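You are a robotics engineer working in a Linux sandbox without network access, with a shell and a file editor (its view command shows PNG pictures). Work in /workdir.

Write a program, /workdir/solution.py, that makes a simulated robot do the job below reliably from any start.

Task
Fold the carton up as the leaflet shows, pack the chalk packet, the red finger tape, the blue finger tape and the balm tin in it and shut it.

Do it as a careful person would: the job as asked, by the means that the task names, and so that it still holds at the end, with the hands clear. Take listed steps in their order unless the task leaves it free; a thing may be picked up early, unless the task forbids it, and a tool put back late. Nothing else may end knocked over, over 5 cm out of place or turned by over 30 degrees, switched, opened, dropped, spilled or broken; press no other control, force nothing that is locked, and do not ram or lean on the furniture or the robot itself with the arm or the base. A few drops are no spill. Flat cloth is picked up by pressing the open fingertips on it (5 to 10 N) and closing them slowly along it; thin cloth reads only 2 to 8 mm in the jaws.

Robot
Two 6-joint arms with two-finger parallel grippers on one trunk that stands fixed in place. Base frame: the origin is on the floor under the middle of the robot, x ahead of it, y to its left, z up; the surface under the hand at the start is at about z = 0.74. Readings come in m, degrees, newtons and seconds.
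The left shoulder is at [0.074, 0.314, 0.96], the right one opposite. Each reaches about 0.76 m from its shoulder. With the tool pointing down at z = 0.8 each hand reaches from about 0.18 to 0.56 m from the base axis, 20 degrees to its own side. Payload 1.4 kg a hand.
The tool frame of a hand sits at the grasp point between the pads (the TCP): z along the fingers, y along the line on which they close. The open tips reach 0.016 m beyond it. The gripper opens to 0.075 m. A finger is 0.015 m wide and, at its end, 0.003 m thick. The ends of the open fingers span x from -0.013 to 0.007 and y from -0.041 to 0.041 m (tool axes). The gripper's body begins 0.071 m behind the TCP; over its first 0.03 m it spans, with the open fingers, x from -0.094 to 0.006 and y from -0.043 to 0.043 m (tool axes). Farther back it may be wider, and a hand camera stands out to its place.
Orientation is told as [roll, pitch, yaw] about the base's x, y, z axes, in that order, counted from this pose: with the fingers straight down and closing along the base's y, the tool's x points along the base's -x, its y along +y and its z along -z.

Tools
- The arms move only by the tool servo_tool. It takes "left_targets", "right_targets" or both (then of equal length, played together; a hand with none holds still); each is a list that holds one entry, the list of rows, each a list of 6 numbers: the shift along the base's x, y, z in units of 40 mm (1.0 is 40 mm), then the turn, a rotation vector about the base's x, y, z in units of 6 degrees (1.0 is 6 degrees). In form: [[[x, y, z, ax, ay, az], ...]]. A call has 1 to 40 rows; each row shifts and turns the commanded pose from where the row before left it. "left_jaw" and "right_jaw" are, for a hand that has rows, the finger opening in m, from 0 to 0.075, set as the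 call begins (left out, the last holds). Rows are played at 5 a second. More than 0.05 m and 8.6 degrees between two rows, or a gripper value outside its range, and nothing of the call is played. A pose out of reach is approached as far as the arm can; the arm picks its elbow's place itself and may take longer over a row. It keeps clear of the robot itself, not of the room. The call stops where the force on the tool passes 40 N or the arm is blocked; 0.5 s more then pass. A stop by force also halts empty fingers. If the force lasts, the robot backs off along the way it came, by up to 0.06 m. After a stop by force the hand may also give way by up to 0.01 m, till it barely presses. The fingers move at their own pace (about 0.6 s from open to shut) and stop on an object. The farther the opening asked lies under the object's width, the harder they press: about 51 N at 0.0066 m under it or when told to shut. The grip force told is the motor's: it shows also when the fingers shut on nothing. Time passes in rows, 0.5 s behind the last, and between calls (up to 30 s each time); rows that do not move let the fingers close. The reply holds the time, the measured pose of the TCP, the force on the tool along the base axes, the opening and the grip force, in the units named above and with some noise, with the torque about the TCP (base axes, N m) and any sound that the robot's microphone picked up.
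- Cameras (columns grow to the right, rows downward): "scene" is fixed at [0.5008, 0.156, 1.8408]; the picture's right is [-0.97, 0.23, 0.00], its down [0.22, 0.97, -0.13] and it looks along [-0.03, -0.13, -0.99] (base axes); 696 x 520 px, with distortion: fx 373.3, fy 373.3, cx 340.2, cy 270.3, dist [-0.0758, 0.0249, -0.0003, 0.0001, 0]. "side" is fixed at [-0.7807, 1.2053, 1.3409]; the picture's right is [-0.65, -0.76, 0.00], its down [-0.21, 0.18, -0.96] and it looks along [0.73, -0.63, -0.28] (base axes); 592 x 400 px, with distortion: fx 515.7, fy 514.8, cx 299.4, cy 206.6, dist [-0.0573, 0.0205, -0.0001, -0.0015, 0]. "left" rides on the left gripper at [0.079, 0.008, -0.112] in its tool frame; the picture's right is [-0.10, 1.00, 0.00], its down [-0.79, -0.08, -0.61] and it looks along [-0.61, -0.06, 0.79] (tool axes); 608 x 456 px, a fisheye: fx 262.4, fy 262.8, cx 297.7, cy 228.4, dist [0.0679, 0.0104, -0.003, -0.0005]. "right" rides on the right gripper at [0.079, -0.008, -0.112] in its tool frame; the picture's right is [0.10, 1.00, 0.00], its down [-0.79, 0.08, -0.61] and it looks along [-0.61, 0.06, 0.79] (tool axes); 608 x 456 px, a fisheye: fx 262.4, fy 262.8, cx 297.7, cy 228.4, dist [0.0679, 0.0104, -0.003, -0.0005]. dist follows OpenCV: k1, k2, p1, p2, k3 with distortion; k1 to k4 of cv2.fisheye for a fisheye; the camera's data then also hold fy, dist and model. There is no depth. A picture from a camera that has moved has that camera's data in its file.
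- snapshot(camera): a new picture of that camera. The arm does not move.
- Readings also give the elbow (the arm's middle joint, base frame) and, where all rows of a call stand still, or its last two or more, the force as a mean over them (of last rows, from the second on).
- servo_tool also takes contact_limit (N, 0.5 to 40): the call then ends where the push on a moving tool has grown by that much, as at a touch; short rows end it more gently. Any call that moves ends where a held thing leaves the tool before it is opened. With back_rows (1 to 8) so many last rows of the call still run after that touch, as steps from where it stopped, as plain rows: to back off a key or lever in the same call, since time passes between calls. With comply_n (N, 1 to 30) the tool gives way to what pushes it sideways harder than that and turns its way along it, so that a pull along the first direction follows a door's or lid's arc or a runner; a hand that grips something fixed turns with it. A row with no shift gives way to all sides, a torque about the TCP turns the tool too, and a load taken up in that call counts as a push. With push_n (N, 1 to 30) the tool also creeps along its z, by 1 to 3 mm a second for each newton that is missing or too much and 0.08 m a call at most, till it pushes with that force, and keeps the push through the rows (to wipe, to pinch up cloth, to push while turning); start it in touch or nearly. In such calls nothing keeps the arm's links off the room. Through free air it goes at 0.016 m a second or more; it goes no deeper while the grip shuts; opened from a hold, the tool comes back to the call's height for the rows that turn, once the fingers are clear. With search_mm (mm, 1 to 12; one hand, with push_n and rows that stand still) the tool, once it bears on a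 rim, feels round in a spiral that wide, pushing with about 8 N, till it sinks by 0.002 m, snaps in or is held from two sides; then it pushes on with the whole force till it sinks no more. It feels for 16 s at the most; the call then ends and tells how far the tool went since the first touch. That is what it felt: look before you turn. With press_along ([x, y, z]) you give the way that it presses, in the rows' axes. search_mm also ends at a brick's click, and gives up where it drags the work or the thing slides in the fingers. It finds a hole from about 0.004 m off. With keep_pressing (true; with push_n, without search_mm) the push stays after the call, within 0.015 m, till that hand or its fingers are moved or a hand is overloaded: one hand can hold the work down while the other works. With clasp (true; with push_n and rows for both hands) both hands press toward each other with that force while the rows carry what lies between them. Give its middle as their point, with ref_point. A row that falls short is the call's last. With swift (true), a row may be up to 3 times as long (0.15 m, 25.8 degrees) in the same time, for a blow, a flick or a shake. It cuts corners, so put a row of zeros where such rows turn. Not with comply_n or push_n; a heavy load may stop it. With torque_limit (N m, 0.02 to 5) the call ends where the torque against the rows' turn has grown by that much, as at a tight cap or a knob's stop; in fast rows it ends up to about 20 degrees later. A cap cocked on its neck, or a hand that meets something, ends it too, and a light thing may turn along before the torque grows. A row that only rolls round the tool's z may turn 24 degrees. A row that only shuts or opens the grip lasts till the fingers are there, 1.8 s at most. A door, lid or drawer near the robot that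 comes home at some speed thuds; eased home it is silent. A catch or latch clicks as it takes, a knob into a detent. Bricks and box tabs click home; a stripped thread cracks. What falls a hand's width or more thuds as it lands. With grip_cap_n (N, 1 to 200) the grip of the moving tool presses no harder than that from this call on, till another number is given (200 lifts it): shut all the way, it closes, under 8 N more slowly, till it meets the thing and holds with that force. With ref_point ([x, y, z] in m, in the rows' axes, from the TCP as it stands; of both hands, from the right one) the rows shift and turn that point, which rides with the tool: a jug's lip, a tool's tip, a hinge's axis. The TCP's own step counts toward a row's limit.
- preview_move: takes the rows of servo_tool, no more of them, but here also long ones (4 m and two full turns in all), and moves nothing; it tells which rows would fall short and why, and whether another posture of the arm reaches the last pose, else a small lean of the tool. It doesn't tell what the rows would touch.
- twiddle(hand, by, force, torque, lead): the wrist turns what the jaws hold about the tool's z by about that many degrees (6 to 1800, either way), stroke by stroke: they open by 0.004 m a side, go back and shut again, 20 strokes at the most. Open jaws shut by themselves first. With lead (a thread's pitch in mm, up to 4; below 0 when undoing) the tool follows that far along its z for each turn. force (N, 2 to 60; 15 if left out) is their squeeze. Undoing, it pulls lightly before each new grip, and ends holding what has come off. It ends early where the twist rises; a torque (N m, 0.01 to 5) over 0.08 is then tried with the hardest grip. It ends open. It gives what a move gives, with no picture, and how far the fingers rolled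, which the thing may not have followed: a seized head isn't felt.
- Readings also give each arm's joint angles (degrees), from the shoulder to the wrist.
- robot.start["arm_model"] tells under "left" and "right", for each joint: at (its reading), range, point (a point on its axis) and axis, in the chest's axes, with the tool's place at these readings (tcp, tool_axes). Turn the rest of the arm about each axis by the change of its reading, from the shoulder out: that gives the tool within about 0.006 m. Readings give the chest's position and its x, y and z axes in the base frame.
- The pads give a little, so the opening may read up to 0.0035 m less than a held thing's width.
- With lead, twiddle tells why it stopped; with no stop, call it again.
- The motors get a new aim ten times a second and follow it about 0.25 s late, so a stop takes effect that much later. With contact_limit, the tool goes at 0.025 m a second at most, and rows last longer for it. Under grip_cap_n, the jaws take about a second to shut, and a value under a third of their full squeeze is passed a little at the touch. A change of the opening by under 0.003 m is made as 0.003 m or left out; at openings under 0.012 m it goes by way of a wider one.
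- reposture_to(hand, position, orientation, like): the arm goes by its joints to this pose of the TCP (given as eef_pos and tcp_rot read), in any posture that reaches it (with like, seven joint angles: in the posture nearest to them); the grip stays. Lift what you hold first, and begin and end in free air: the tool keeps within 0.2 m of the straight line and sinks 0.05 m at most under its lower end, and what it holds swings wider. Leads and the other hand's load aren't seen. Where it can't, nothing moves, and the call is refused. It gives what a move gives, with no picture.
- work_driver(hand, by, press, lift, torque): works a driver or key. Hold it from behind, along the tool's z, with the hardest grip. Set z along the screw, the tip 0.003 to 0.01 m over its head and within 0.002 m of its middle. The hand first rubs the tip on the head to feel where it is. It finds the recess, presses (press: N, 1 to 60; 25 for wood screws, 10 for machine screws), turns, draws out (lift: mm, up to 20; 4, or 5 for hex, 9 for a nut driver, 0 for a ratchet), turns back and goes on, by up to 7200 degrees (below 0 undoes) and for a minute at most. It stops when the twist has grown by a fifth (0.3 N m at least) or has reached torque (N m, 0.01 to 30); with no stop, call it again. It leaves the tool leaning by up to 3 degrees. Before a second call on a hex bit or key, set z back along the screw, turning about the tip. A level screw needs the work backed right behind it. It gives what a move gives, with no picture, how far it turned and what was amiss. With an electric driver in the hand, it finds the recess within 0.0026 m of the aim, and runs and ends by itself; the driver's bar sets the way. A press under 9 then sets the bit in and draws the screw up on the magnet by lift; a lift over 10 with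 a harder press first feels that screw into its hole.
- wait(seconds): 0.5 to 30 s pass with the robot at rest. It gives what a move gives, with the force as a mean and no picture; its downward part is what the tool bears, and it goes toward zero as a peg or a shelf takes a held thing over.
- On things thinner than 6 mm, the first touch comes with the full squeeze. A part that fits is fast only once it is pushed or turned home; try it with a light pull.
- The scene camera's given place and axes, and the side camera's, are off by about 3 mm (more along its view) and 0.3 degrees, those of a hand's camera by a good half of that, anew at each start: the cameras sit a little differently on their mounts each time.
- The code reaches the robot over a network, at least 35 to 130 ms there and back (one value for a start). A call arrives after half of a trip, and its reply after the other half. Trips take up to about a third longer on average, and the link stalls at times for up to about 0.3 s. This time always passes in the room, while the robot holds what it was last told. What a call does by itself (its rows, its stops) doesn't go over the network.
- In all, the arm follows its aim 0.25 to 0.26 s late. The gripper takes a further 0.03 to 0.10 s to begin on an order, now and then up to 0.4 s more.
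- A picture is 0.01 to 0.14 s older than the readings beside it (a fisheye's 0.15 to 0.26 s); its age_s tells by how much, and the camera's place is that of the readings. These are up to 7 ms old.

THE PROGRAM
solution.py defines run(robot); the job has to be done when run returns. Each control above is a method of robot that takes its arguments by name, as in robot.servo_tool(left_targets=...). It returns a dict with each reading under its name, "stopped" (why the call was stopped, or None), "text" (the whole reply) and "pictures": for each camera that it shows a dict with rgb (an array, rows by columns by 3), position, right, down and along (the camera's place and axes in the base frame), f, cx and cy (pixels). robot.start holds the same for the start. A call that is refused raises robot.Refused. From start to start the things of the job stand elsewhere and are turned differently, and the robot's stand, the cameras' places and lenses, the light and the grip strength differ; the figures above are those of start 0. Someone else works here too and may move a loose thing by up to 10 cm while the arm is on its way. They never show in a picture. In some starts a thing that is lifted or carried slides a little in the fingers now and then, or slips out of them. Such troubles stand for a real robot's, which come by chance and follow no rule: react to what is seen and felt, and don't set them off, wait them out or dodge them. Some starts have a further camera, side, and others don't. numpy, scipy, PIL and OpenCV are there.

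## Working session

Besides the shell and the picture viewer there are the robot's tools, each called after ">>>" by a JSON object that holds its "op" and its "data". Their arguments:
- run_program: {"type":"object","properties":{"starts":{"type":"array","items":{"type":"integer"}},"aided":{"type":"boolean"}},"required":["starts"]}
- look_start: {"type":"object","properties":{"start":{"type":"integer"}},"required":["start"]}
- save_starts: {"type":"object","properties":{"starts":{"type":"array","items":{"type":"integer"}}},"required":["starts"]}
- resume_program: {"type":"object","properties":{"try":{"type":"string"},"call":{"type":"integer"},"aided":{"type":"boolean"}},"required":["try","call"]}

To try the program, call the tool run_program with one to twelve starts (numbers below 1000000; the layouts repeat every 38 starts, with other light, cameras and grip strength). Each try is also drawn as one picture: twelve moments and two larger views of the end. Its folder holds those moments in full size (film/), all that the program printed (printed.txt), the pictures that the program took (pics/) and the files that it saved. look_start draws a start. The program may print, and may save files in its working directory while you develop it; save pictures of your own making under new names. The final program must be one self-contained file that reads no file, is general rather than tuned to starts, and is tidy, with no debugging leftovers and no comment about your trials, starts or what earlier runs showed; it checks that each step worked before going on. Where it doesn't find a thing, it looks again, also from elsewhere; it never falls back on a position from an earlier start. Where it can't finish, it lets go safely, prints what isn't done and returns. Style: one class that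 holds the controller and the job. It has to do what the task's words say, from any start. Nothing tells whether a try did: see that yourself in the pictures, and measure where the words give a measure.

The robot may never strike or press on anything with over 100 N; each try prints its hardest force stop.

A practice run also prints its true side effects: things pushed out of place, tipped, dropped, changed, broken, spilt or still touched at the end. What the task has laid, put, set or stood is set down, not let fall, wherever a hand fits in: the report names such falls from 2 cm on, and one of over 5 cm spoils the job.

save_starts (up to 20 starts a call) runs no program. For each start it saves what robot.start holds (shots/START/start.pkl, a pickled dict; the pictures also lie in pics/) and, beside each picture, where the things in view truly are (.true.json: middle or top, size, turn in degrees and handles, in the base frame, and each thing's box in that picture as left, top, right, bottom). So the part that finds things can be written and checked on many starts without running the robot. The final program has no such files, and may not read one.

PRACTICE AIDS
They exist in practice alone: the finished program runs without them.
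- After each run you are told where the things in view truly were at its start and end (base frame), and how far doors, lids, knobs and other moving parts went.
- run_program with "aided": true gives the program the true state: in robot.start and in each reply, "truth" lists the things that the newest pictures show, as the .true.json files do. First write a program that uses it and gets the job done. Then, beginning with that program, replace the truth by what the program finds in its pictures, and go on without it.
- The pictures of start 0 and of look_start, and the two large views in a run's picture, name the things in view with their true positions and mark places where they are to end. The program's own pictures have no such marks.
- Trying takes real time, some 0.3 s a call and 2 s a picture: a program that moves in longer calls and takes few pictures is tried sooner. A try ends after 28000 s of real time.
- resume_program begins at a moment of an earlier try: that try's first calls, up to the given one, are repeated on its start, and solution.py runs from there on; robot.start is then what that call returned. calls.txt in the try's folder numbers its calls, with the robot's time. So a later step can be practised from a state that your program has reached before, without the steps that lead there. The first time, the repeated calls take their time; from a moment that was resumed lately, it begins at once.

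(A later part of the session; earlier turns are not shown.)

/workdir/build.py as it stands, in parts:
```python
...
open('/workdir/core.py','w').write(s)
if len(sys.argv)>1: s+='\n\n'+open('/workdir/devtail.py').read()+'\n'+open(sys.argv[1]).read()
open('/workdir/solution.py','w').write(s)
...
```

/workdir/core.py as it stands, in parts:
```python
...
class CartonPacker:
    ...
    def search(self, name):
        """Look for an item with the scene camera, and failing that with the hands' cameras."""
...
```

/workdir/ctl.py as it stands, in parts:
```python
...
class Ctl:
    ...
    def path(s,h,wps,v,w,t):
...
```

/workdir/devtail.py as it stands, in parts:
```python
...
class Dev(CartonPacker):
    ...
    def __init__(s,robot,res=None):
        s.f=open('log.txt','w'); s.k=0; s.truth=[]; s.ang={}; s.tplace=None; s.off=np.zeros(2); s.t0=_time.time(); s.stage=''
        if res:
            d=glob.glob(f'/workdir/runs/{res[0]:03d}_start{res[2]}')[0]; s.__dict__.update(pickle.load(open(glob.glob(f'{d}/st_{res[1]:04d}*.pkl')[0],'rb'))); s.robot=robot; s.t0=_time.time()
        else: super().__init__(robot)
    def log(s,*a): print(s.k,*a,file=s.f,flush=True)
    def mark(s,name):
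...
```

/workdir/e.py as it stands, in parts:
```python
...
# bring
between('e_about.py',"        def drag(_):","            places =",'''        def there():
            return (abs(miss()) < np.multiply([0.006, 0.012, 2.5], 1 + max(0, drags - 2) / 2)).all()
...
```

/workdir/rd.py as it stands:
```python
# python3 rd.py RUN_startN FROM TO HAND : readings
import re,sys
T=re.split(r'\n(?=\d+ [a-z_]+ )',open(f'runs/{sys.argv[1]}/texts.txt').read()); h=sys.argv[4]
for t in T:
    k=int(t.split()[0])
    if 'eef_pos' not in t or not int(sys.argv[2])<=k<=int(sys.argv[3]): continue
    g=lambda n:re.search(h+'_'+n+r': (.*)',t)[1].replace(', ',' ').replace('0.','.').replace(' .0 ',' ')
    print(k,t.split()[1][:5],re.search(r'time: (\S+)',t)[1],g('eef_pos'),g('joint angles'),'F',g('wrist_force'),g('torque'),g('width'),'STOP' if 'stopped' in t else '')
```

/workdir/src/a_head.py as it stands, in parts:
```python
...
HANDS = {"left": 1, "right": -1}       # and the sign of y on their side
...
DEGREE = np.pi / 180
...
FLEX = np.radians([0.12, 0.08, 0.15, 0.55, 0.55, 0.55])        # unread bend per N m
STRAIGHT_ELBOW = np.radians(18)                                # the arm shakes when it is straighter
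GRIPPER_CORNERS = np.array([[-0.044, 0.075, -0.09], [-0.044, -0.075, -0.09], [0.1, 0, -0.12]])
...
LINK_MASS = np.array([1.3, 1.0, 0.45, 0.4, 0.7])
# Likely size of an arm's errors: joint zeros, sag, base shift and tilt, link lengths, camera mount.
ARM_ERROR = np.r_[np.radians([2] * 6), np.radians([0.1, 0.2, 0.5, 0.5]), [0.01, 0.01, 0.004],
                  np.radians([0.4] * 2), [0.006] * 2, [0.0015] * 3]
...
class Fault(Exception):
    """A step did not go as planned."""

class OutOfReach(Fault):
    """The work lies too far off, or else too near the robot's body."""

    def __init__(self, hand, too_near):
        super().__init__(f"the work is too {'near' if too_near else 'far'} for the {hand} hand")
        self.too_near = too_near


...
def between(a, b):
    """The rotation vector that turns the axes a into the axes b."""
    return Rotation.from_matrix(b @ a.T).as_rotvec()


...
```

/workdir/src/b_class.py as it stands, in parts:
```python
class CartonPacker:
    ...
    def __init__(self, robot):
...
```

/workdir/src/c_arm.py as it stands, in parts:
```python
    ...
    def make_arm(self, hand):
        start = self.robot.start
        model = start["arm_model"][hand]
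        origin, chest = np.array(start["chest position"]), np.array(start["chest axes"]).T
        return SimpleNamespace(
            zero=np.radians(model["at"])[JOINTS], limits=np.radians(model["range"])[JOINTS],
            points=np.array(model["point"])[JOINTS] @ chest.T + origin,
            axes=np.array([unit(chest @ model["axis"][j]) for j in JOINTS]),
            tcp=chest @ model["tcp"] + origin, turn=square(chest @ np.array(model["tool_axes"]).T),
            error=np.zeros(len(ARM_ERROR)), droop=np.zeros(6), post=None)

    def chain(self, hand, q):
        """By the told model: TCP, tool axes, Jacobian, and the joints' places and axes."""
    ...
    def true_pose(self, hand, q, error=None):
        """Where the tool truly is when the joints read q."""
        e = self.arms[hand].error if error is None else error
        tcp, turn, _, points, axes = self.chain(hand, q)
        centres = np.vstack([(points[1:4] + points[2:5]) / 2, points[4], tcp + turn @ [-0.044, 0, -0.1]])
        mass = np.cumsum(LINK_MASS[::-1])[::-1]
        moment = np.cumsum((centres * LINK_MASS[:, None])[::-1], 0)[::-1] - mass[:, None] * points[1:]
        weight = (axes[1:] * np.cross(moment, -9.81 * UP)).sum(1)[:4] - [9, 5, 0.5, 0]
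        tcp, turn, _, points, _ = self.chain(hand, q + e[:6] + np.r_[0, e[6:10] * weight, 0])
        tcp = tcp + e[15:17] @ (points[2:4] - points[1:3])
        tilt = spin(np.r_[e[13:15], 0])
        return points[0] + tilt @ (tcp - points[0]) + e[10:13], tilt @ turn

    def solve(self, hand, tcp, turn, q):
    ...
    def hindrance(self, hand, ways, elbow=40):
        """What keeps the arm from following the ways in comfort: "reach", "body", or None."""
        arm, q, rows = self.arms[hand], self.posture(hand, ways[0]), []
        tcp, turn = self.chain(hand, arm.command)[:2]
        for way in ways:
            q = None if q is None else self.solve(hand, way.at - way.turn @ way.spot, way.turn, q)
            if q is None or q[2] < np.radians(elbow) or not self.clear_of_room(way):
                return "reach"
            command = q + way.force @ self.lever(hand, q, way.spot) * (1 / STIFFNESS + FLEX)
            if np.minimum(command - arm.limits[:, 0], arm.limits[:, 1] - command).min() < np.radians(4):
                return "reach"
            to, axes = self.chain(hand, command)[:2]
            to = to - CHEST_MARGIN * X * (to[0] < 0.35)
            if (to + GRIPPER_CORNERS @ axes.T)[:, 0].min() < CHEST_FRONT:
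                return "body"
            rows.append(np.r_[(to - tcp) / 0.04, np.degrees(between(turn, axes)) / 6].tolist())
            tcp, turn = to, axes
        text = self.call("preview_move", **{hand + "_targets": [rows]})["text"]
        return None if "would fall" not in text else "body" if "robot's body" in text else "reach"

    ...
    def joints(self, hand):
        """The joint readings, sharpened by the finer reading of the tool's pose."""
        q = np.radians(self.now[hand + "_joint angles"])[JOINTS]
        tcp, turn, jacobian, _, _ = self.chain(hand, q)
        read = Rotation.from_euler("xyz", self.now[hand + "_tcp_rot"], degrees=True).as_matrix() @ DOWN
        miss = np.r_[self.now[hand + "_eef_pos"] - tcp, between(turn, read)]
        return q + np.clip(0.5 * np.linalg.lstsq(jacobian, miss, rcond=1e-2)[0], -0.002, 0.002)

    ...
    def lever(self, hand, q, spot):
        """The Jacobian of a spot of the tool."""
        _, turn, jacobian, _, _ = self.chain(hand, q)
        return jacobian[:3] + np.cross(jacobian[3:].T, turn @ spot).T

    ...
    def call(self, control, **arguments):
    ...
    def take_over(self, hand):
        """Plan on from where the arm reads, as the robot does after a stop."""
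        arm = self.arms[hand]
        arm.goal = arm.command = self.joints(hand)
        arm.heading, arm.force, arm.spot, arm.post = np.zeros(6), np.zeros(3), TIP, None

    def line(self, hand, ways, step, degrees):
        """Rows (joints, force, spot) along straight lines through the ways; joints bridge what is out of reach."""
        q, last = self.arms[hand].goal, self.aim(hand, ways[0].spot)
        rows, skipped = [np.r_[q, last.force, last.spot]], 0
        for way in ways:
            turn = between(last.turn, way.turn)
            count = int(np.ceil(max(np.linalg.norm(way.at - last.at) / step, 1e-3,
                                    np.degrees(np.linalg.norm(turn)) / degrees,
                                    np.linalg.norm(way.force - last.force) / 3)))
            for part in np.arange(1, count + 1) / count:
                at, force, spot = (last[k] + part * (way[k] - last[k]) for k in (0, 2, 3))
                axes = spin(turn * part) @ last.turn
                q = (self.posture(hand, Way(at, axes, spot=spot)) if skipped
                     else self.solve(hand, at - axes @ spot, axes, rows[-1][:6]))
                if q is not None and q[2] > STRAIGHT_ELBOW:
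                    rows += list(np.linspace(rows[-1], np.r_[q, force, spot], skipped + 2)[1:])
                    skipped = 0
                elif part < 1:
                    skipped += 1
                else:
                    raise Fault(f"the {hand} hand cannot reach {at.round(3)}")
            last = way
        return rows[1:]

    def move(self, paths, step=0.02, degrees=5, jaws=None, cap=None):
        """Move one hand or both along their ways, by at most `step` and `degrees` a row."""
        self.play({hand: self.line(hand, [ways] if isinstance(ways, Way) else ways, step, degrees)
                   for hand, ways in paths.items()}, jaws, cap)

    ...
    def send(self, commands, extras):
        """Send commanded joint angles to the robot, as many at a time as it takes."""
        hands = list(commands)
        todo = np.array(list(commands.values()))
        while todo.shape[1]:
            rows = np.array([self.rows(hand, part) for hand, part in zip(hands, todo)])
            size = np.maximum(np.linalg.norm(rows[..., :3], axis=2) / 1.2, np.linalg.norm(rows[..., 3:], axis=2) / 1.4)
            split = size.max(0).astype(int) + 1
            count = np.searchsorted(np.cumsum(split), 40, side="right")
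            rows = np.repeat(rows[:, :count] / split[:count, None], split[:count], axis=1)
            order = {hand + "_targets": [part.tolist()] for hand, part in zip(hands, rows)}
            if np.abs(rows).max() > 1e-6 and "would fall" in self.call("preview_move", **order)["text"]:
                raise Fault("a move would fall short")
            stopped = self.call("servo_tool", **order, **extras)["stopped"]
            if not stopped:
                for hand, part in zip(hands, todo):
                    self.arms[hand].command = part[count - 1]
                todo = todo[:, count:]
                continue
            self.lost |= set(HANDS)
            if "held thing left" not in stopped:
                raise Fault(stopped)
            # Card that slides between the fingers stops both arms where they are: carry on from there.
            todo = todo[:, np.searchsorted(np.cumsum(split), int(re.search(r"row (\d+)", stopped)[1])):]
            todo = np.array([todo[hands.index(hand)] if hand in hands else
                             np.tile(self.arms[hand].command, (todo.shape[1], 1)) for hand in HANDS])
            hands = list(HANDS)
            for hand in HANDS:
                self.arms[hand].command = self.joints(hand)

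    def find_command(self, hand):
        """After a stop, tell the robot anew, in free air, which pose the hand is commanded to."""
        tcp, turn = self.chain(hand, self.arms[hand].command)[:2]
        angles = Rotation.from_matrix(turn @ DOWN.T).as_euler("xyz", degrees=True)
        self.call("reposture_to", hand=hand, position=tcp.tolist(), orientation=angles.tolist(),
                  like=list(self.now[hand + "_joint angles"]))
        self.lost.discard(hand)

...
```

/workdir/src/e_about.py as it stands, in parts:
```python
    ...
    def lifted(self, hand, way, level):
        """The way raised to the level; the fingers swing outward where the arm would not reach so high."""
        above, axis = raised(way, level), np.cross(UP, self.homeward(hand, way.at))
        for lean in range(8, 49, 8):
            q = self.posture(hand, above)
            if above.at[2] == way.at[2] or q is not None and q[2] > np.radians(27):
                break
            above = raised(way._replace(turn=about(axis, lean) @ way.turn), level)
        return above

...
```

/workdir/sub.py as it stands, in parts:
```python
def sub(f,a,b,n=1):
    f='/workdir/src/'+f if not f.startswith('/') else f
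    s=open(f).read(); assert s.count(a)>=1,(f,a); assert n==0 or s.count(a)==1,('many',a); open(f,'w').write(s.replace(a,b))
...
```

```bash
cd /workdir && python3 - <<'E'
import sys; sys.path.insert(0,'/workdir')
from sub import *
sub('a_head.py','''STRAIGHT_ELBOW = np.radians(18) ''','''TRUE_POSTURE = np.radians([0, 35, 85, 60, 90, 0])              # where the read TCP is right, whatever the joints' zeros
STRAIGHT_ELBOW = np.radians(18) ''')
sub('a_head.py','''# Likely size of an arm's errors: joint zeros, sag, base shift and tilt, link lengths, camera mount.
ARM_ERROR = np.r_[np.radians([2] * 6), np.radians([0.1, 0.2, 0.5, 0.5]), [0.01, 0.01, 0.004],''',
'''# Likely size of an arm's errors: joint zeros, sag, shift and tilt against the scene camera, link lengths, camera mount.
ARM_ERROR = np.r_[np.radians([0.8, 0.8, 0.8, 3, 2, 3]), np.radians([0.1, 0.2, 0.5, 0.5]), [0.007, 0.007, 0.004],''')
sub('c_arm.py','''        return points[0] + tilt @ (tcp - points[0]) + e[10:13], tilt @ turn
''','''        return points[0] + tilt @ (tcp - points[0]) + e[10:13] - self.arms[hand].bias @ e[:6], tilt @ turn

    def elbow(self, hand, q):
        """The elbow's bend as it is read, or as it truly is if that is less."""
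        arm = self.arms[hand]
        shoulder, joint, wrist = self.chain(hand, q + arm.error[:6])[3][1:4]
        upper, fore = np.linalg.norm([joint - shoulder, wrist - joint], axis=1)
        spans = np.linalg.norm([wrist - shoulder, wrist - shoulder - arm.bias @ arm.error[:6]], axis=1)
        read, true = np.arccos(np.clip((spans ** 2 - upper ** 2 - fore ** 2) / (2 * upper * fore), -1, 1))
        return q[2] + min(0, true - read)
''')
sub('c_arm.py','''            error=np.zeros(len(ARM_ERROR)), droop=np.zeros(6), post=None)''','''            error=np.zeros(len(ARM_ERROR)), droop=np.zeros(6), post=None, press=26)''')
sub('b_class.py','''        for hand in HANDS:
            self.take_over(hand)
''','''        for hand in HANDS:
            self.arms[hand].bias = self.chain(hand, TRUE_POSTURE)[2][:3]
            self.take_over(hand)
''')
sub('c_arm.py','''q is None or q[2] < np.radians(elbow) or''','''q is None or self.elbow(hand, q) < np.radians(elbow) or''')
sub('c_arm.py','''q is not None and q[2] > STRAIGHT_ELBOW''','''q is not None and self.elbow(hand, q) > STRAIGHT_ELBOW''')
sub('e_about.py','''q is not None and q[2] > np.radians(27)''','''q is not None and self.elbow(hand, q) > np.radians(27)''')
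sub('c_arm.py','''        _, turn, jacobian, _, _ = self.chain(hand, q)
        return jacobian[:3] + np.cross''','''        _, turn, jacobian, _, _ = self.chain(hand, q + self.arms[hand].error[:6])
        return jacobian[:3] + np.cross''')
between('c_arm.py','''        hands = list(commands)
''','''    def find_command''','''        hands, stops = list(commands), 0
        todo = np.array(list(commands.values()))
        while todo.shape[1]:
            rows = np.array([self.rows(hand, part) for hand, part in zip(hands, todo)])
            size = np.maximum(np.linalg.norm(rows[..., :3], axis=2) / 1.2, np.linalg.norm(rows[..., 3:], axis=2) / 1.4)
            split = size.max(0).astype(int) + 1
            count = np.searchsorted(np.cumsum(split), 40, side="right")
            rows = np.repeat(rows[:, :count] / split[:count, None], split[:count], axis=1)
            order = {hand + "_targets": [part.tolist()] for hand, part in zip(hands, rows)}
            if np.abs(rows).max() > 1e-6 and "would fall" in self.call("preview_move", **order)["text"]:
                raise Fault("a move would fall short")
            stopped = self.call("servo_tool", **order, **extras)["stopped"]
            if not stopped:
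                for hand, part in zip(hands, todo):
                    self.arms[hand].command = part[count - 1]
                todo = todo[:, count:]
                continue
            # A stop halts both arms where they are. Carry on from there if card has only slid between the
            # fingers, or if an arm that hangs askew counts as blocked although it has arrived.
            self.lost |= set(HANDS)
            stops += 1
            where = re.search(r"row (\\d+) \\((\\w+) hand", stopped)
            if not where or stops > 4 or not re.search("held thing left|blocked", stopped):
                raise Stopped(stopped)
            todo = todo[:, np.searchsorted(np.cumsum(split), int(where[1])):]
            todo = np.array([todo[hands.index(hand)] if hand in hands else
                             np.tile(self.arms[hand].command, (todo.shape[1], 1)) for hand in HANDS])
            hands = list(HANDS)
            if "blocked" in stopped:
                if abs(todo[hands.index(where[2]), 0] - self.joints(where[2])).max() > 4 * DEGREE:
                    raise Stopped(stopped)
                todo[hands.index(where[2]), 0] = self.joints(where[2])
            for hand in HANDS:
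                self.arms[hand].command = self.joints(hand)

''')
sub('a_head.py','''class OutOfReach(Fault):''','''class Stopped(Fault):
    """The robot has stopped a move."""


class OutOfReach(Fault):''')
sub('/workdir/devtail.py',"s.robot=robot; s.t0=_time.time()\n","""s.robot=robot; s.t0=_time.time()
""")
s=open('devtail.py').read()
s=s.replace("        else: super().__init__(robot)\n","""            for h,A in s.arms.items():
                if not hasattr(A,'bias'): A.bias=s.chain(h,TRUE_POSTURE)[2][:3]; A.error[10:13]+=A.bias@A.error[:6]; A.press=26
        else: super().__init__(robot)
""")
open('devtail.py','w').write(s)
E
python3 build.py; ./mv.sh 494 512 92 49; python3 rd.py 092_start49 496 512 left; python3 pv.py 092_start49 492
```

```text
494 r [159 393 141] err [-2 -1.3 .7] dr [-1 0 0] F [0 0 0] w .0 g 38.7
497 l [76 -21 52] err [0 -2.1 -.6] dr [-1 0 0] F [0 0 2] w 75.0 g .2
499 l [76 -23 9] err [-.4 -.1 -.2] dr [0 0 0] F [0 0 1] w 75.0 g .0
501 l [103 -25 3] err [-1.3 1.7 .9] dr [0 0 0] F [0 0 -13] w 74.9 g .1
503 l [83 -26 2] err [-2.1 3 -.6] dr [1 0 0] F [0 1 -28] w 75.0 g .0
504 l [81 -26 2] err [.5 3.2 -1.1] dr [1 -1 0] F [-1 1 -27] w 68.0 g .0
505 l [150 -57 -64] err [-69.5 32.2 -67.2] dr [3 14 1] F [0 -2 3] w 63.0 g .0
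506 l [148 -54 -65] err [-67.4 29.1 -68] dr [2 14 1] F [0 -1 4] w 36.0 g .0
508 l [146 -42 -36] err [15.5 -11.5 -38.6] dr [-4 -3 -2] F [1 -1 -1] w 36.0 g .1
510 l [166 -59 -9] err [-4.8 5.4 -11.6] dr [-1 1 -1] F [0 -1 5] w 75.0 g .0
512 l [161 -52 62] err [.3 -1.8 -.5] dr [-1 0 0] F [0 0 1] w 75.0 g .0
497 servo 521.5 [.3122 .0728 .8095] [47.7 31.2 105.3 42.9 91.7 -4.1] F [-1.8 2.7 .2] [-.04 -.01 -.01] .075 
499 servo 523.6 [.3114 .0738 .7657] [47.8 36.9 108.0 34.6 92.1 -39.4] F [.8 .1 1.9] [.02 .07 -.01] .075 
501 servo 525.6 [.3084 .0763 .7578] [48.0 37.9 108.7 33.6 92.5 -39.1] F [-2.1 15.2] [-.07 -.51 -.03] .0749 
503 servo 527.9 [.3034 .0796 .7529] [48.2 38.6 109.1 33.6 92.4 -39.1] F [.5 .1 3.0] [-.05 -1.15 -.01] .075 
504 servo 528.9 [.3058 .0795 .7522] [48.1 38.7 109.2 33.0 92.8 -39.1] F [-1.1 -.3 3.5] [-.09 -1.2 -.01] .068 
505 servo 530.1 [.248 .1033 .7024] [48.2 46.4 113.2 31.8 83.7 -39.0] F [-.7 -.1 -.2] [.08 -.02 -.04] .063 
506 servo 532.5 [.2498 .1008 .7016] [48.2 46.4 113.2 31.0 83.5 -39.0] F [.4 .4 -.7] [.02 -.04 -.04] .036 
508 servo 535.3 [.2642 .0937 .7252] [46.5 39.3 116.7 28.5 81.7 -43.4] F [1.7 -1.2 -2.8] [.07 -.04 .03] .036 
510 servo 538.2 [.2451 .1086 .7547] [46.8 34.8 117.1 37.7 81.2 -42.2] F [1.4 -.4 -1.5] [.02 -.09 -.07] .075 
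512 servo 540.5 [.2308 .1027 .8294] [49.5 22.6 114.8 51.3 81.2 -38.6] F [.1 -.1 -1.5] [.01 -.04 -.04] .075 
```

View /workdir/m1.png

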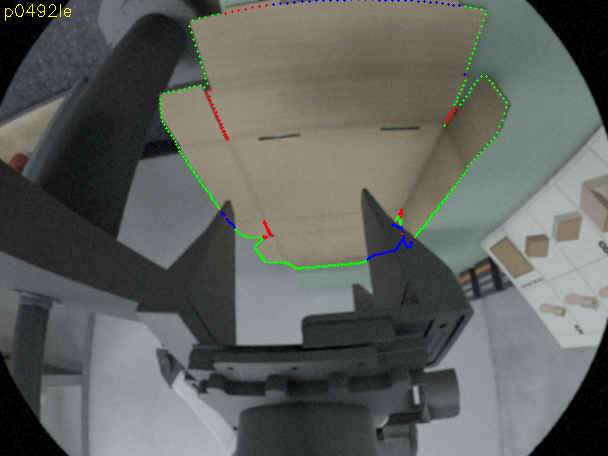

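```bash
cd /workdir && wc -l src/*.py && cat src/a_head.py src/a_shape.py src/b_class.py
```

```text
  129 src/a_head.py
  275 src/a_shape.py
   54 src/b_class.py
  277 src/c_arm.py
  217 src/d_see.py
  156 src/e_about.py
  386 src/f_fold.py
  183 src/g_pack.py
   85 src/h_shut.py
 1762 total
"""Folds a flat mailer carton, packs four small things into it and shuts it."""
import re
from collections import namedtuple
from itertools import product
from types import SimpleNamespace

import cv2
import numpy as np
from scipy.optimize import least_squares
from scipy.spatial.transform import Rotation

HANDS = {"left": 1, "right": -1}       # and the sign of y on their side
X, Y, UP = np.eye(3)
DEGREE = np.pi / 180
TABLE = 0.74
TABLE_MIDDLE = np.array([0.5, 0.05])   # of the part that is searched
TABLE_GRID = np.stack(np.meshgrid(np.arange(0.1, 1, 0.005), np.arange(-0.75, 0.75, 0.005), TABLE,
                                  indexing="ij"), -1)[:, :, 0]
HOME = np.array([0.29, 0.34, 0.88])    # where the left hand waits; the right one opposite
TIP = np.array([0, 0, 0.016])          # the fingertips, in the tool frame
JAW = 0.075                            # the widest opening
DOWN = np.diag([-1.0, 1.0, -1.0])      # the tool's axes at roll = pitch = yaw = 0

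# The arms: which of the told joints move, and how these give way.
JOINTS = [0, 1, 3, 4, 5, 6]
STIFFNESS = np.array([80.0, 80, 80, 10, 10, 10])               # N m / rad
FRICTION = np.radians([0.33, 1.15, 0.95, 0.9, 0.75, 0.62])       # lag behind the command
FLEX = np.radians([0.12, 0.08, 0.15, 0.55, 0.55, 0.55])        # unread bend per N m
TRUE_POSTURE = np.radians([0, 35, 85, 60, 90, 0])              # where the read TCP is right, whatever the joints' zeros
STRAIGHT_ELBOW = np.radians(18)                                # the arm shakes when it is straighter
GRIPPER_CORNERS = np.array([[-0.044, 0.075, -0.09], [-0.044, -0.075, -0.09], [0.1, 0, -0.12]])
HULL = np.array([[x, y * sign, z] for sign in (1, -1) for x, y, z in (
    (0, 0.041, 0.016), (-0.094, 0.043, -0.071), (-0.044, 0.062, -0.09), (0.1, 0.018, -0.12), (-0.044, 0.04, -0.24))])
CHEST_FRONT, CHEST_MARGIN = 0.15, 0.01
LINK_MASS = np.array([1.3, 1.0, 0.45, 0.4, 0.7])
# Likely size of an arm's errors: joint zeros, sag, shift and tilt against the scene camera, link lengths, camera mount.
ARM_ERROR = np.r_[np.radians([0.8, 0.8, 0.8, 3, 2, 3]), np.radians([0.1, 0.2, 0.5, 0.5]), [0.007, 0.007, 0.004],
                  np.radians([0.4] * 2), [0.006] * 2, [0.0015] * 3]

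SIGHTS = 24                            # views from which these are learnt
UNEXPLAINED = np.repeat([0.0008, 0.2 * DEGREE], 3)             # what is left of them in a view
FAIR_FIT = 0.46                        # the least share of the carton's rims that a view must bear out

# A point of a path: the tool's `spot` is `at` a place, the tool has the axes `turn`
# and pushes there with `force`.
Way = namedtuple("Way", "at turn force spot", defaults=(np.zeros(3), TIP))


class Fault(Exception):
    """A step did not go as planned."""


class Stopped(Fault):
    """The robot has stopped a move."""


class OutOfReach(Fault):
    """The work lies too far off, or else too near the robot's body."""

    def __init__(self, hand, too_near):
        super().__init__(f"the work is too {'near' if too_near else 'far'} for the {hand} hand")
        self.too_near = too_near


def sin(degrees):
    return np.sin(np.radians(degrees))


def cos(degrees):
    return np.cos(np.radians(degrees))


def unit(vector):
    return np.asarray(vector, float) / np.linalg.norm(vector)


def wrap(degrees):
    return (degrees + 180) % 360 - 180


def spin(vector):
    """The rotation matrix of a rotation vector."""
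    return Rotation.from_rotvec(vector).as_matrix()


def about(axis, degrees):
    return spin(unit(axis) * np.radians(degrees))


def between(a, b):
    """The rotation vector that turns the axes a into the axes b."""
    return Rotation.from_matrix(b @ a.T).as_rotvec()


def square(matrix):
    """The nearest rotation matrix."""
    u, _, v = np.linalg.svd(matrix)
    return u @ v


def slant(camera, lean=0, way=X, tilt=0):
    """Tool axes with the camera on a given side and the fingers down.

    The fingers then swing toward `way` by `tilt`, and away from the camera's side by `lean`.
    """
    z = unit(way * sin(tilt) - UP * cos(tilt))
    x = unit(camera - z * (z @ camera))
    return about(np.cross(UP, camera), lean) @ np.stack([x, np.cross(z, x), z], 1)


def finger(turn, side, opening):
    """In the tool frame, the tip of the finger that lies toward `side`."""
    return TIP + Y * np.sign(turn[:, 1] @ side) * opening / 2


def hull(way):
    """The outermost points of the hand."""
    return way.at + (HULL - way.spot) @ way.turn.T


def raised(way, level):
    """The way, without its push, lifted till no part of the hand is under the level."""
    return Way(way.at + UP * max(0, level - hull(way)[:, 2].min()), way.turn, spot=way.spot)


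def rising(out, angle):
    """The direction of card that lay along `out` and is folded up by the angle."""
    return out * cos(angle) + UP * sin(angle)

# The blank, as it lies flat: x runs across it, y toward the lid, from the middle of the base.
# A panel hangs on its parent by a crease that lies `crease` metres `outward` from that middle.
Panel = namedtuple("Panel", "parent outward crease width outline")
CARD = 0.003
SIDE_NAMES = {1: "right", -1: "left"}
# Where a crease is worked: a point on it, the way out over the flat card, the card's width, the camera's side.
Crease = namedtuple("Crease", "at out width camera")


def strip(start, end, half_width, half_end=None):
    half_end = half_end or half_width
    return [(-half_width, start), (half_width, start), (half_end, end), (-half_end, end)]


def blank():
    panels = {
        "base": Panel(None, Y, 0, 0, strip(-0.0815, 0.0815, 0.0965)),
        "front wall": Panel("base", -Y, 0.0815, 0.0492, strip(-0.0815, -0.1307, 0.0965)),
        "wall top": Panel("front wall", -Y, 0.1307, 0.0067, strip(-0.1307, -0.1374, 0.094)),
        "inner wall": Panel("wall top", -Y, 0.1374, 0.0466, strip(-0.1374, -0.1845, 0.094, 0.091)),
        "back wall": Panel("base", Y, 0.0815, 0.049, strip(0.0815, 0.1304, 0.0965)),
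        "lid": Panel("back wall", Y, 0.1304, 0.153, strip(0.1304, 0.2835, 0.092)),
        "flap": Panel("lid", Y, 0.2835, 0.0415, strip(0.2835, 0.325, 0.087, 0.076))}
    for sign, name in SIDE_NAMES.items():
        side = f"{name} side"
        for part, panel in {
            side: Panel("base", sign * X, 0.0965, 0.0492, [
                (0.0965, -0.078), (0.1457, -0.078), (0.1457, 0.078), (0.0965, 0.078)]),
            f"{name} front ear": Panel(side, -Y, 0.078, 0.0595, [
                (0.0985, -0.078), (0.1445, -0.078), (0.143, -0.1165), (0.1325, -0.1375), (0.0985, -0.1375)]),
            f"{name} back ear": Panel(side, Y, 0.078, 0.0565, [
                (0.0985, 0.078), (0.1445, 0.078), (0.143, 0.118), (0.1325, 0.1345), (0.0985, 0.1345)]),
            f"{name} wing": Panel("lid", sign * X, 0.092, 0.0407, [
                (0.092, 0.136), (0.107, 0.144), (0.121, 0.16), (0.1327, 0.181), (0.1327, 0.261), (0.092, 0.276)]),
        }.items():
            panels[part] = panel._replace(outline=[(sign * x, y) for x, y in panel.outline])
    return panels


def prism(outline, low, high):
    return np.array([(x, y, z) for z in (low, high) for x, y in outline])


def faces(outline):
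    """The ten planes (normal, offset) that bound a piece of card; some may repeat."""
    corners = prism(outline, 0, 0)[:len(outline)]
    normals = np.cross(np.roll(corners, -1, 0) - corners, UP)
    normals *= np.sign(((corners - corners.mean(0)) * normals).sum(1))[:, None]
    normals /= np.linalg.norm(normals, axis=1)[:, None]
    planes = np.c_[normals, (normals * corners).sum(1)]
    return np.vstack([np.r_[UP, CARD], np.r_[-UP, 0], np.resize(planes, (6, 4))])


def rims(panels, spacing=0.004):
    """Points along both rims of every panel: rows of place, direction and the panel's number."""
    rows = []
    for number, panel in enumerate(panels.values()):
        for a, b in zip(np.array(panel.outline), np.roll(panel.outline, -1, 0)):
            count = int(np.linalg.norm(b - a) / spacing)
            rows += [[*(a + (b - a) * (k + 0.5) / count), z, *unit(b - a), 0, number]
                     for k in range(count) for z in (0, CARD)]
    return np.array(rows)


PANELS = blank()
PARTS = list(PANELS)
FACES = np.array([faces(panel.outline) for panel in PANELS.values()])
RIMS = rims(PANELS)


def disc(radius):
    return [(radius * cos(angle), radius * sin(angle)) for angle in range(0, 360, 20)]


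def ring(colour):
    return [(colour, prism(disc(0.024), 0, 0.02)), ("ground", prism(disc(0.0135), 0.02, 0.02))]


# The things to pack; a slot is given in the base frame's axes, from the middle of the carton.
Item = namedtuple("Item", "solids height radius round hand slot")
ITEMS = {
    "chalk packet": Item([("white", prism(strip(-0.025, 0.025, 0.0375), 0, 0.024)),
                          ("blue", prism(strip(-0.025, -0.008, 0.0375), 0.024, 0.024))],
                         0.024, 0.045, False, "left", (-0.041, -0.029)),
    "red finger tape": Item(ring("red"), 0.02, 0.024, True, "left", (0.043, -0.03)),
    "blue finger tape": Item(ring("blue"), 0.02, 0.024, True, "right", (-0.038, 0.033)),
    "balm tin": Item([("green", prism(disc(0.025), 0, 0.02))], 0.02, 0.025, True, "right", (0.038, 0.033))}


def hangs_on(part, other):
    return part == other or part is not None and hangs_on(PANELS[part].parent, other)


CARRIES = np.array([[hangs_on(part, other) for other in PARTS] for part in PARTS])


def panel_frames(place, folds):
    """The turns and shifts that take the panels from the flat blank to where they are."""
    turns, shifts = [about(UP, place[2])], [np.r_[place[:2], TABLE]]
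    for part in PARTS[1:]:
        panel = PANELS[part]
        turn, shift = turns[PARTS.index(panel.parent)], shifts[PARTS.index(panel.parent)]
        fold = about(np.cross(panel.outward, UP), folds[part])
        pivot = panel.outward * panel.crease + UP * CARD / 2
        turns.append(turn @ fold)
        shifts.append(shift + turn @ (pivot - fold @ pivot))
    return np.array(turns), np.array(shifts)


def card_solids(folds):
    """The carton as coloured solids, in its own frame."""
    turns, shifts = panel_frames(np.zeros(3), folds)
    return [("card", prism(panel.outline, 0, CARD) @ turn.T + shift - TABLE * UP)
            for panel, turn, shift in zip(PANELS.values(), turns, shifts)]


def first_hit(eye, targets, turns, shifts):
    """The number of the panel that the eye sees in the direction of each target, or -1."""
    normals = np.einsum("pij,pfj->pfi", turns, FACES[..., :3])
    gap = FACES[..., 3] + np.einsum("pfi,pi->pf", normals, shifts - eye)
    rate = (normals.reshape(-1, 3) @ (targets - eye).T).reshape(*gap.shape, -1)
    reach = gap[..., None] / np.where(rate == 0, 1e-12, rate)
    enter, leave = np.where(rate < 0, reach, 0).max(1), np.where(rate >= 0, reach, np.inf).min(1)
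    enter[enter >= leave] = np.inf
    return np.where(np.isfinite(enter.min(0)), enter.argmin(0), -1)


def develop(picture):
    """A view: the camera's data, and the logarithms of red over green, blue over green, and brightness."""
    light = np.log(cv2.GaussianBlur(picture["rgb"].astype(np.float32), (0, 0), 0.7) + 2)
    return SimpleNamespace(
        colour=np.dstack([light[..., 0] - light[..., 1], light[..., 2] - light[..., 1], light.mean(2)]),
        eye=np.array(picture["position"], float),
        axes=square(np.array([picture[way] for way in ("right", "down", "along")]).T),
        focal=np.array([picture["f"], picture.get("fy", picture["f"])]), centre=np.array([picture["cx"], picture["cy"]]),
        dist=picture.get("dist", [0] * 5), fisheye=picture.get("model") == "fisheye")


def table_colour(view):
    """Whatever a camera's cast, the table is the greenest surface ahead of the robot."""
    colours = read(view, project(view, TABLE_GRID[45:90, 60:260])).reshape(3, -1).T
    colours = colours[colours[:, 2] > np.percentile(colours[:, 2], 90) - 1.2]
    green = -colours[:, :2].sum(1)
    return np.median(colours[green >= np.percentile(green, 85)], 0)


def project(view, points):
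    """Pixels of points in the base frame."""
    x, y, z = np.moveaxis((points - view.eye) @ view.axes, -1, 0)
    k = view.dist
    if view.fisheye:
        radius = np.hypot(x, y) + 1e-12
        angle = np.arctan2(radius, z)
        scale = angle * np.polyval([*k[::-1], 1], np.minimum(angle, 1.5) ** 2) / radius
        flat = x * scale, y * scale
    else:
        x, y = np.clip([x, y] / np.maximum(z, 1e-3), -2, 2)
        r2 = x * x + y * y
        scale = np.polyval([k[4], k[1], k[0], 1], r2)
        flat = (x * scale + 2 * k[2] * x * y + k[3] * (r2 + 2 * x * x),
                y * scale + 2 * k[3] * x * y + k[2] * (r2 + 2 * y * y))
    return np.stack(flat, -1) * view.focal + view.centre


def read(view, pixels):
    """Redness, blueness and brightness, against the table's, at a 2-D array of pixels."""
    return np.moveaxis(cv2.remap(view.colour, pixels.astype(np.float32), None, cv2.INTER_LINEAR,
                                 borderValue=(0, 0, -9)), -1, 0)


def ramp(value, zero, one):
    return np.clip((value - zero) / (one - zero), 0, 1)


def warmth(colour):
    """0 on the table, 1 on card."""
    return (colour[0] - colour[1]) / 0.39


def likeness(colour, kind):
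    """How much, from 0 to 1, colours look like a kind of surface."""
    red, blue, bright = colour
    if kind == "ground":
        return np.maximum(likeness(colour, "table"), likeness(colour, "card"))
    return ramp(bright, -1.7, -1.4) * {
        "table": lambda: ramp(abs(red), 0.11, 0.07) * ramp(abs(blue), 0.11, 0.07),
        "card": lambda: ramp(warmth(colour), 0.45, 0.7) * ramp(blue + 0.15 * red, 0.05, 0.01),
        "white": lambda: ramp(abs(red - 0.16), 0.1, 0.06) * ramp(blue, 0, 0.04) * ramp(bright, -0.7, -0.45),
        "blue": lambda: ramp(blue - red, 0.17, 0.33),
        "red": lambda: ramp(red, 0.3, 0.5) * ramp(blue + 0.15 * red, 0.01, 0.05),
        "green": lambda: ramp(red, -0.1, -0.2) * ramp(blue, -0.02, -0.07),
    }[kind]()


def patches(mask, width, depth):
    """Those connected patches of a mask on the table's grid that hold a block of this size, in cells."""
    mask = mask.astype(np.uint8)
    labels = cv2.connectedComponents(mask)[1]
    return np.isin(labels, labels[cv2.erode(mask, np.ones((depth, width)), borderValue=0) > 0])


def match(view, solids, around, centre, span, headings, cell, height=0.0):
    """Where on the table, within span of centre, the view best shows coloured convex solids.

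    The solids are (kind, corners), later ones hiding earlier ones, and stand on the kind `around`.
    Returns the score, from 0 to 1, and the place (x, y, heading).
    """
    level = TABLE + height
    middle = np.r_[centre[:2], level]
    shadows = []
    for heading in headings:
        corners = [np.r_[centre[:2], TABLE] + solid @ about(UP, heading).T - view.eye for _, solid in solids]
        shadows.append([(view.eye + part / np.maximum(part[:, 2:] / (level - view.eye[2]), 0.1) - middle)[:, :2] / cell
                        for part in corners])
    band = max(2, round(0.008 / cell))
    half = np.ceil(np.abs(np.vstack(sum(shadows, []))).max(0).clip(0, 0.4 / cell)).astype(int) + band + 1
    room = np.ceil(np.ones(2) * span / cell).astype(int)
    grid = np.stack(np.meshgrid(*[np.arange(-n, n + 1) * cell for n in half + room], 0), -1)[:, :, 0]
    colour = read(view, project(view, middle + grid))
    kinds = list(dict.fromkeys([around] + [kind for kind, _ in solids]))
    maps = [likeness(colour, kind).astype(np.float32) for kind in kinds]
    best = 0, np.r_[centre[:2], headings[0]]
    for heading, shadow in zip(headings, shadows):
        labels = np.zeros(2 * half[::-1] + 1, np.uint8)
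        for (kind, _), outline in zip(solids, shadow):
            hull = cv2.convexHull(np.round((outline + half) * 16).astype(np.int32))
            cv2.fillConvexPoly(labels, hull, kinds.index(kind), shift=4)
        near = cv2.dilate(labels, np.ones((2 * band + 1,) * 2)) > 0
        masks = [((labels == number) & near).astype(np.float32) for number in range(len(kinds))]
        score = np.prod([cv2.matchTemplate(seen, mask / max(1, mask.sum()), cv2.TM_CCORR).clip(0)
                         for seen, mask in zip(maps, masks)], 0) ** (1 / len(kinds))
        _, top, _, where = cv2.minMaxLoc(score)
        if top > best[0]:
            best = top, np.r_[centre[:2] + (where - room) * cell, heading]
    return best


def seek_rims(view, turns, shifts, reach, parts=PARTS):
    """Find the picture's edges within `reach` pixels of those rims of the parts that should show."""
    rims = RIMS[np.isin(RIMS[:, 6], [PARTS.index(part) for part in parts])]
    owner = rims[:, 6].astype(int)
    points = np.einsum("nij,nj->ni", turns[owner], rims[:, :3]) + shifts[owner]
    along = np.einsum("nij,nj->ni", turns[owner], rims[:, 3:6])
    across = np.cross(points - view.eye, along)
    across /= np.linalg.norm(across, axis=1)[:, None] + 1e-12
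    hits = np.array([first_hit(view.eye, points + across * step, turns, shifts) for step in (-3e-4, 3e-4)])
    # Card that faces up is brighter than card that stands; against the table its colour tells.
    facing = turns[:, 2, 2] * np.sign(((view.eye - shifts) * turns[:, :, 2]).sum(1))
    shade, outer = np.diff(np.maximum(facing, 0)[hits], axis=0)[0], (hits < 0).any(0)
    sign = np.where(outer, np.sign(hits[1] - hits[0]), np.sign(shade))
    keep = (hits == owner).any(0) & (outer | (abs(shade) > 0.4))
    if not keep.any():
        return None
    owner, points, along, outer = owner[keep], points[keep], along[keep], outer[keep]
    across = (across * sign[:, None])[keep]
    pixels = project(view, points)
    normal, tangent = ((project(view, points + 1e-4 * way) - pixels) * 1e4 for way in (across, along))
    scale, length = np.linalg.norm(normal, axis=1), np.linalg.norm(tangent, axis=1) + 1e-9
    steps = np.arange(-reach - 3, reach + 3.1, 0.5)
    line = pixels[:, None] + steps[:, None] * (normal / scale[:, None])[:, None]
    colour = np.mean([read(view, line + k * (tangent / length[:, None])[:, None]) for k in (-1.5, 0, 1.5)], 0)
    card, table = likeness(colour, "card"), likeness(colour, "table")
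    behind = view.eye[0] + (points - view.eye)[:, 0] * (view.eye[2] - TABLE) / (view.eye - points)[:, 2]
    on_table = (view.bare[0] < behind) & (behind < view.bare[1])
    table = np.where(on_table[:, None], table, ramp(warmth(colour), 0.55, 0.35))
    signal = np.where(outer[:, None], warmth(colour) / 0.5, colour[2] / 0.2)
    slope = signal[:, 9:-3] - signal[:, 3:-9]
    strength = slope * card[:, 12:] * np.where(outer[:, None], table, card)[:, :-12]
    rows, best = np.arange(len(points)), strength.argmax(1)
    before, top, after = (slope[rows, np.clip(best + k, 0, slope.shape[1] - 1)] for k in (-1, 0, 1))
    fine = np.clip(0.5 * (after - before) / np.maximum(2 * top - before - after, 1e-6), -1, 1)
    return SimpleNamespace(
        owner=owner, points=points, across=across, scale=scale, pixels=pixels,
        offset=steps[6:-6][best] + fine / 2, found=ramp(strength[rows, best], 0.3, 0.9),
        clear=np.maximum(card, table)[:, [0, -1]].min(1), weight=np.minimum(1, length / scale * 1.3))
class CartonPacker:
    """The controller and the job."""

    def __init__(self, robot):
        self.robot, self.now = robot, robot.start
        self.arms = {hand: self.make_arm(hand) for hand in HANDS}
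        self.lost = set()                       # hands whose commanded pose the robot has changed by itself
        self.clicks = 0
        self.table_colour = {camera: table_colour(develop(robot.start["pictures"][camera])) for camera in ("scene", *HANDS)}
        self.edge = self.wall = -np.inf         # x of the table's near edge, y of the wall on the right
        self.leaflet = np.zeros((0, 3))         # the part of the table that it covers
        self.foot = np.inf                      # the least x of that part
        self.place = None                       # of the carton: x, y, heading
        self.folds = dict.fromkeys(PARTS, 0.0)
        self.items = {}                         # name: place
        for hand in HANDS:
            self.arms[hand].bias = self.chain(hand, TRUE_POSTURE)[2][:3]
            self.take_over(hand)

    def steps(self):
        return [("finding the carton and the things", self.get_bearings),
                ("making room", self.make_room),
                ("folding the sides up", self.fold_sides),
                ("folding the ears in", self.fold_ears),
                ("folding the front wall up and rolling it in", self.fold_front),
                ("creasing the lid's wings and flap", self.crease_lid),
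                ("folding the back wall up", self.fold_back),
                ("packing", self.pack),
                ("shutting the lid", self.shut)]

    def work(self):
        """Do the steps in order, and leave the hands clear whatever comes of them."""
        steps = self.steps()
        for number, (_, step) in enumerate(steps):
            try:
                step()
            except Fault as fault:
                print(f"Gave up, as {fault}. Not done:", "; ".join(name for name, _ in steps[number:]))
                break
        self.recover()

    def persist(self, failure, look, done, act, tries=4):
        """Look, and act till a look shows that it is done; `act` gets the number of its try."""
        for attempt in range(tries + 1):
            try:
                look()
                if done():
                    return
                if attempt < tries:
                    act(attempt)
            except Fault as fault:
                print("Trying again:", fault)
                self.recover()
        raise Fault(failure)
```

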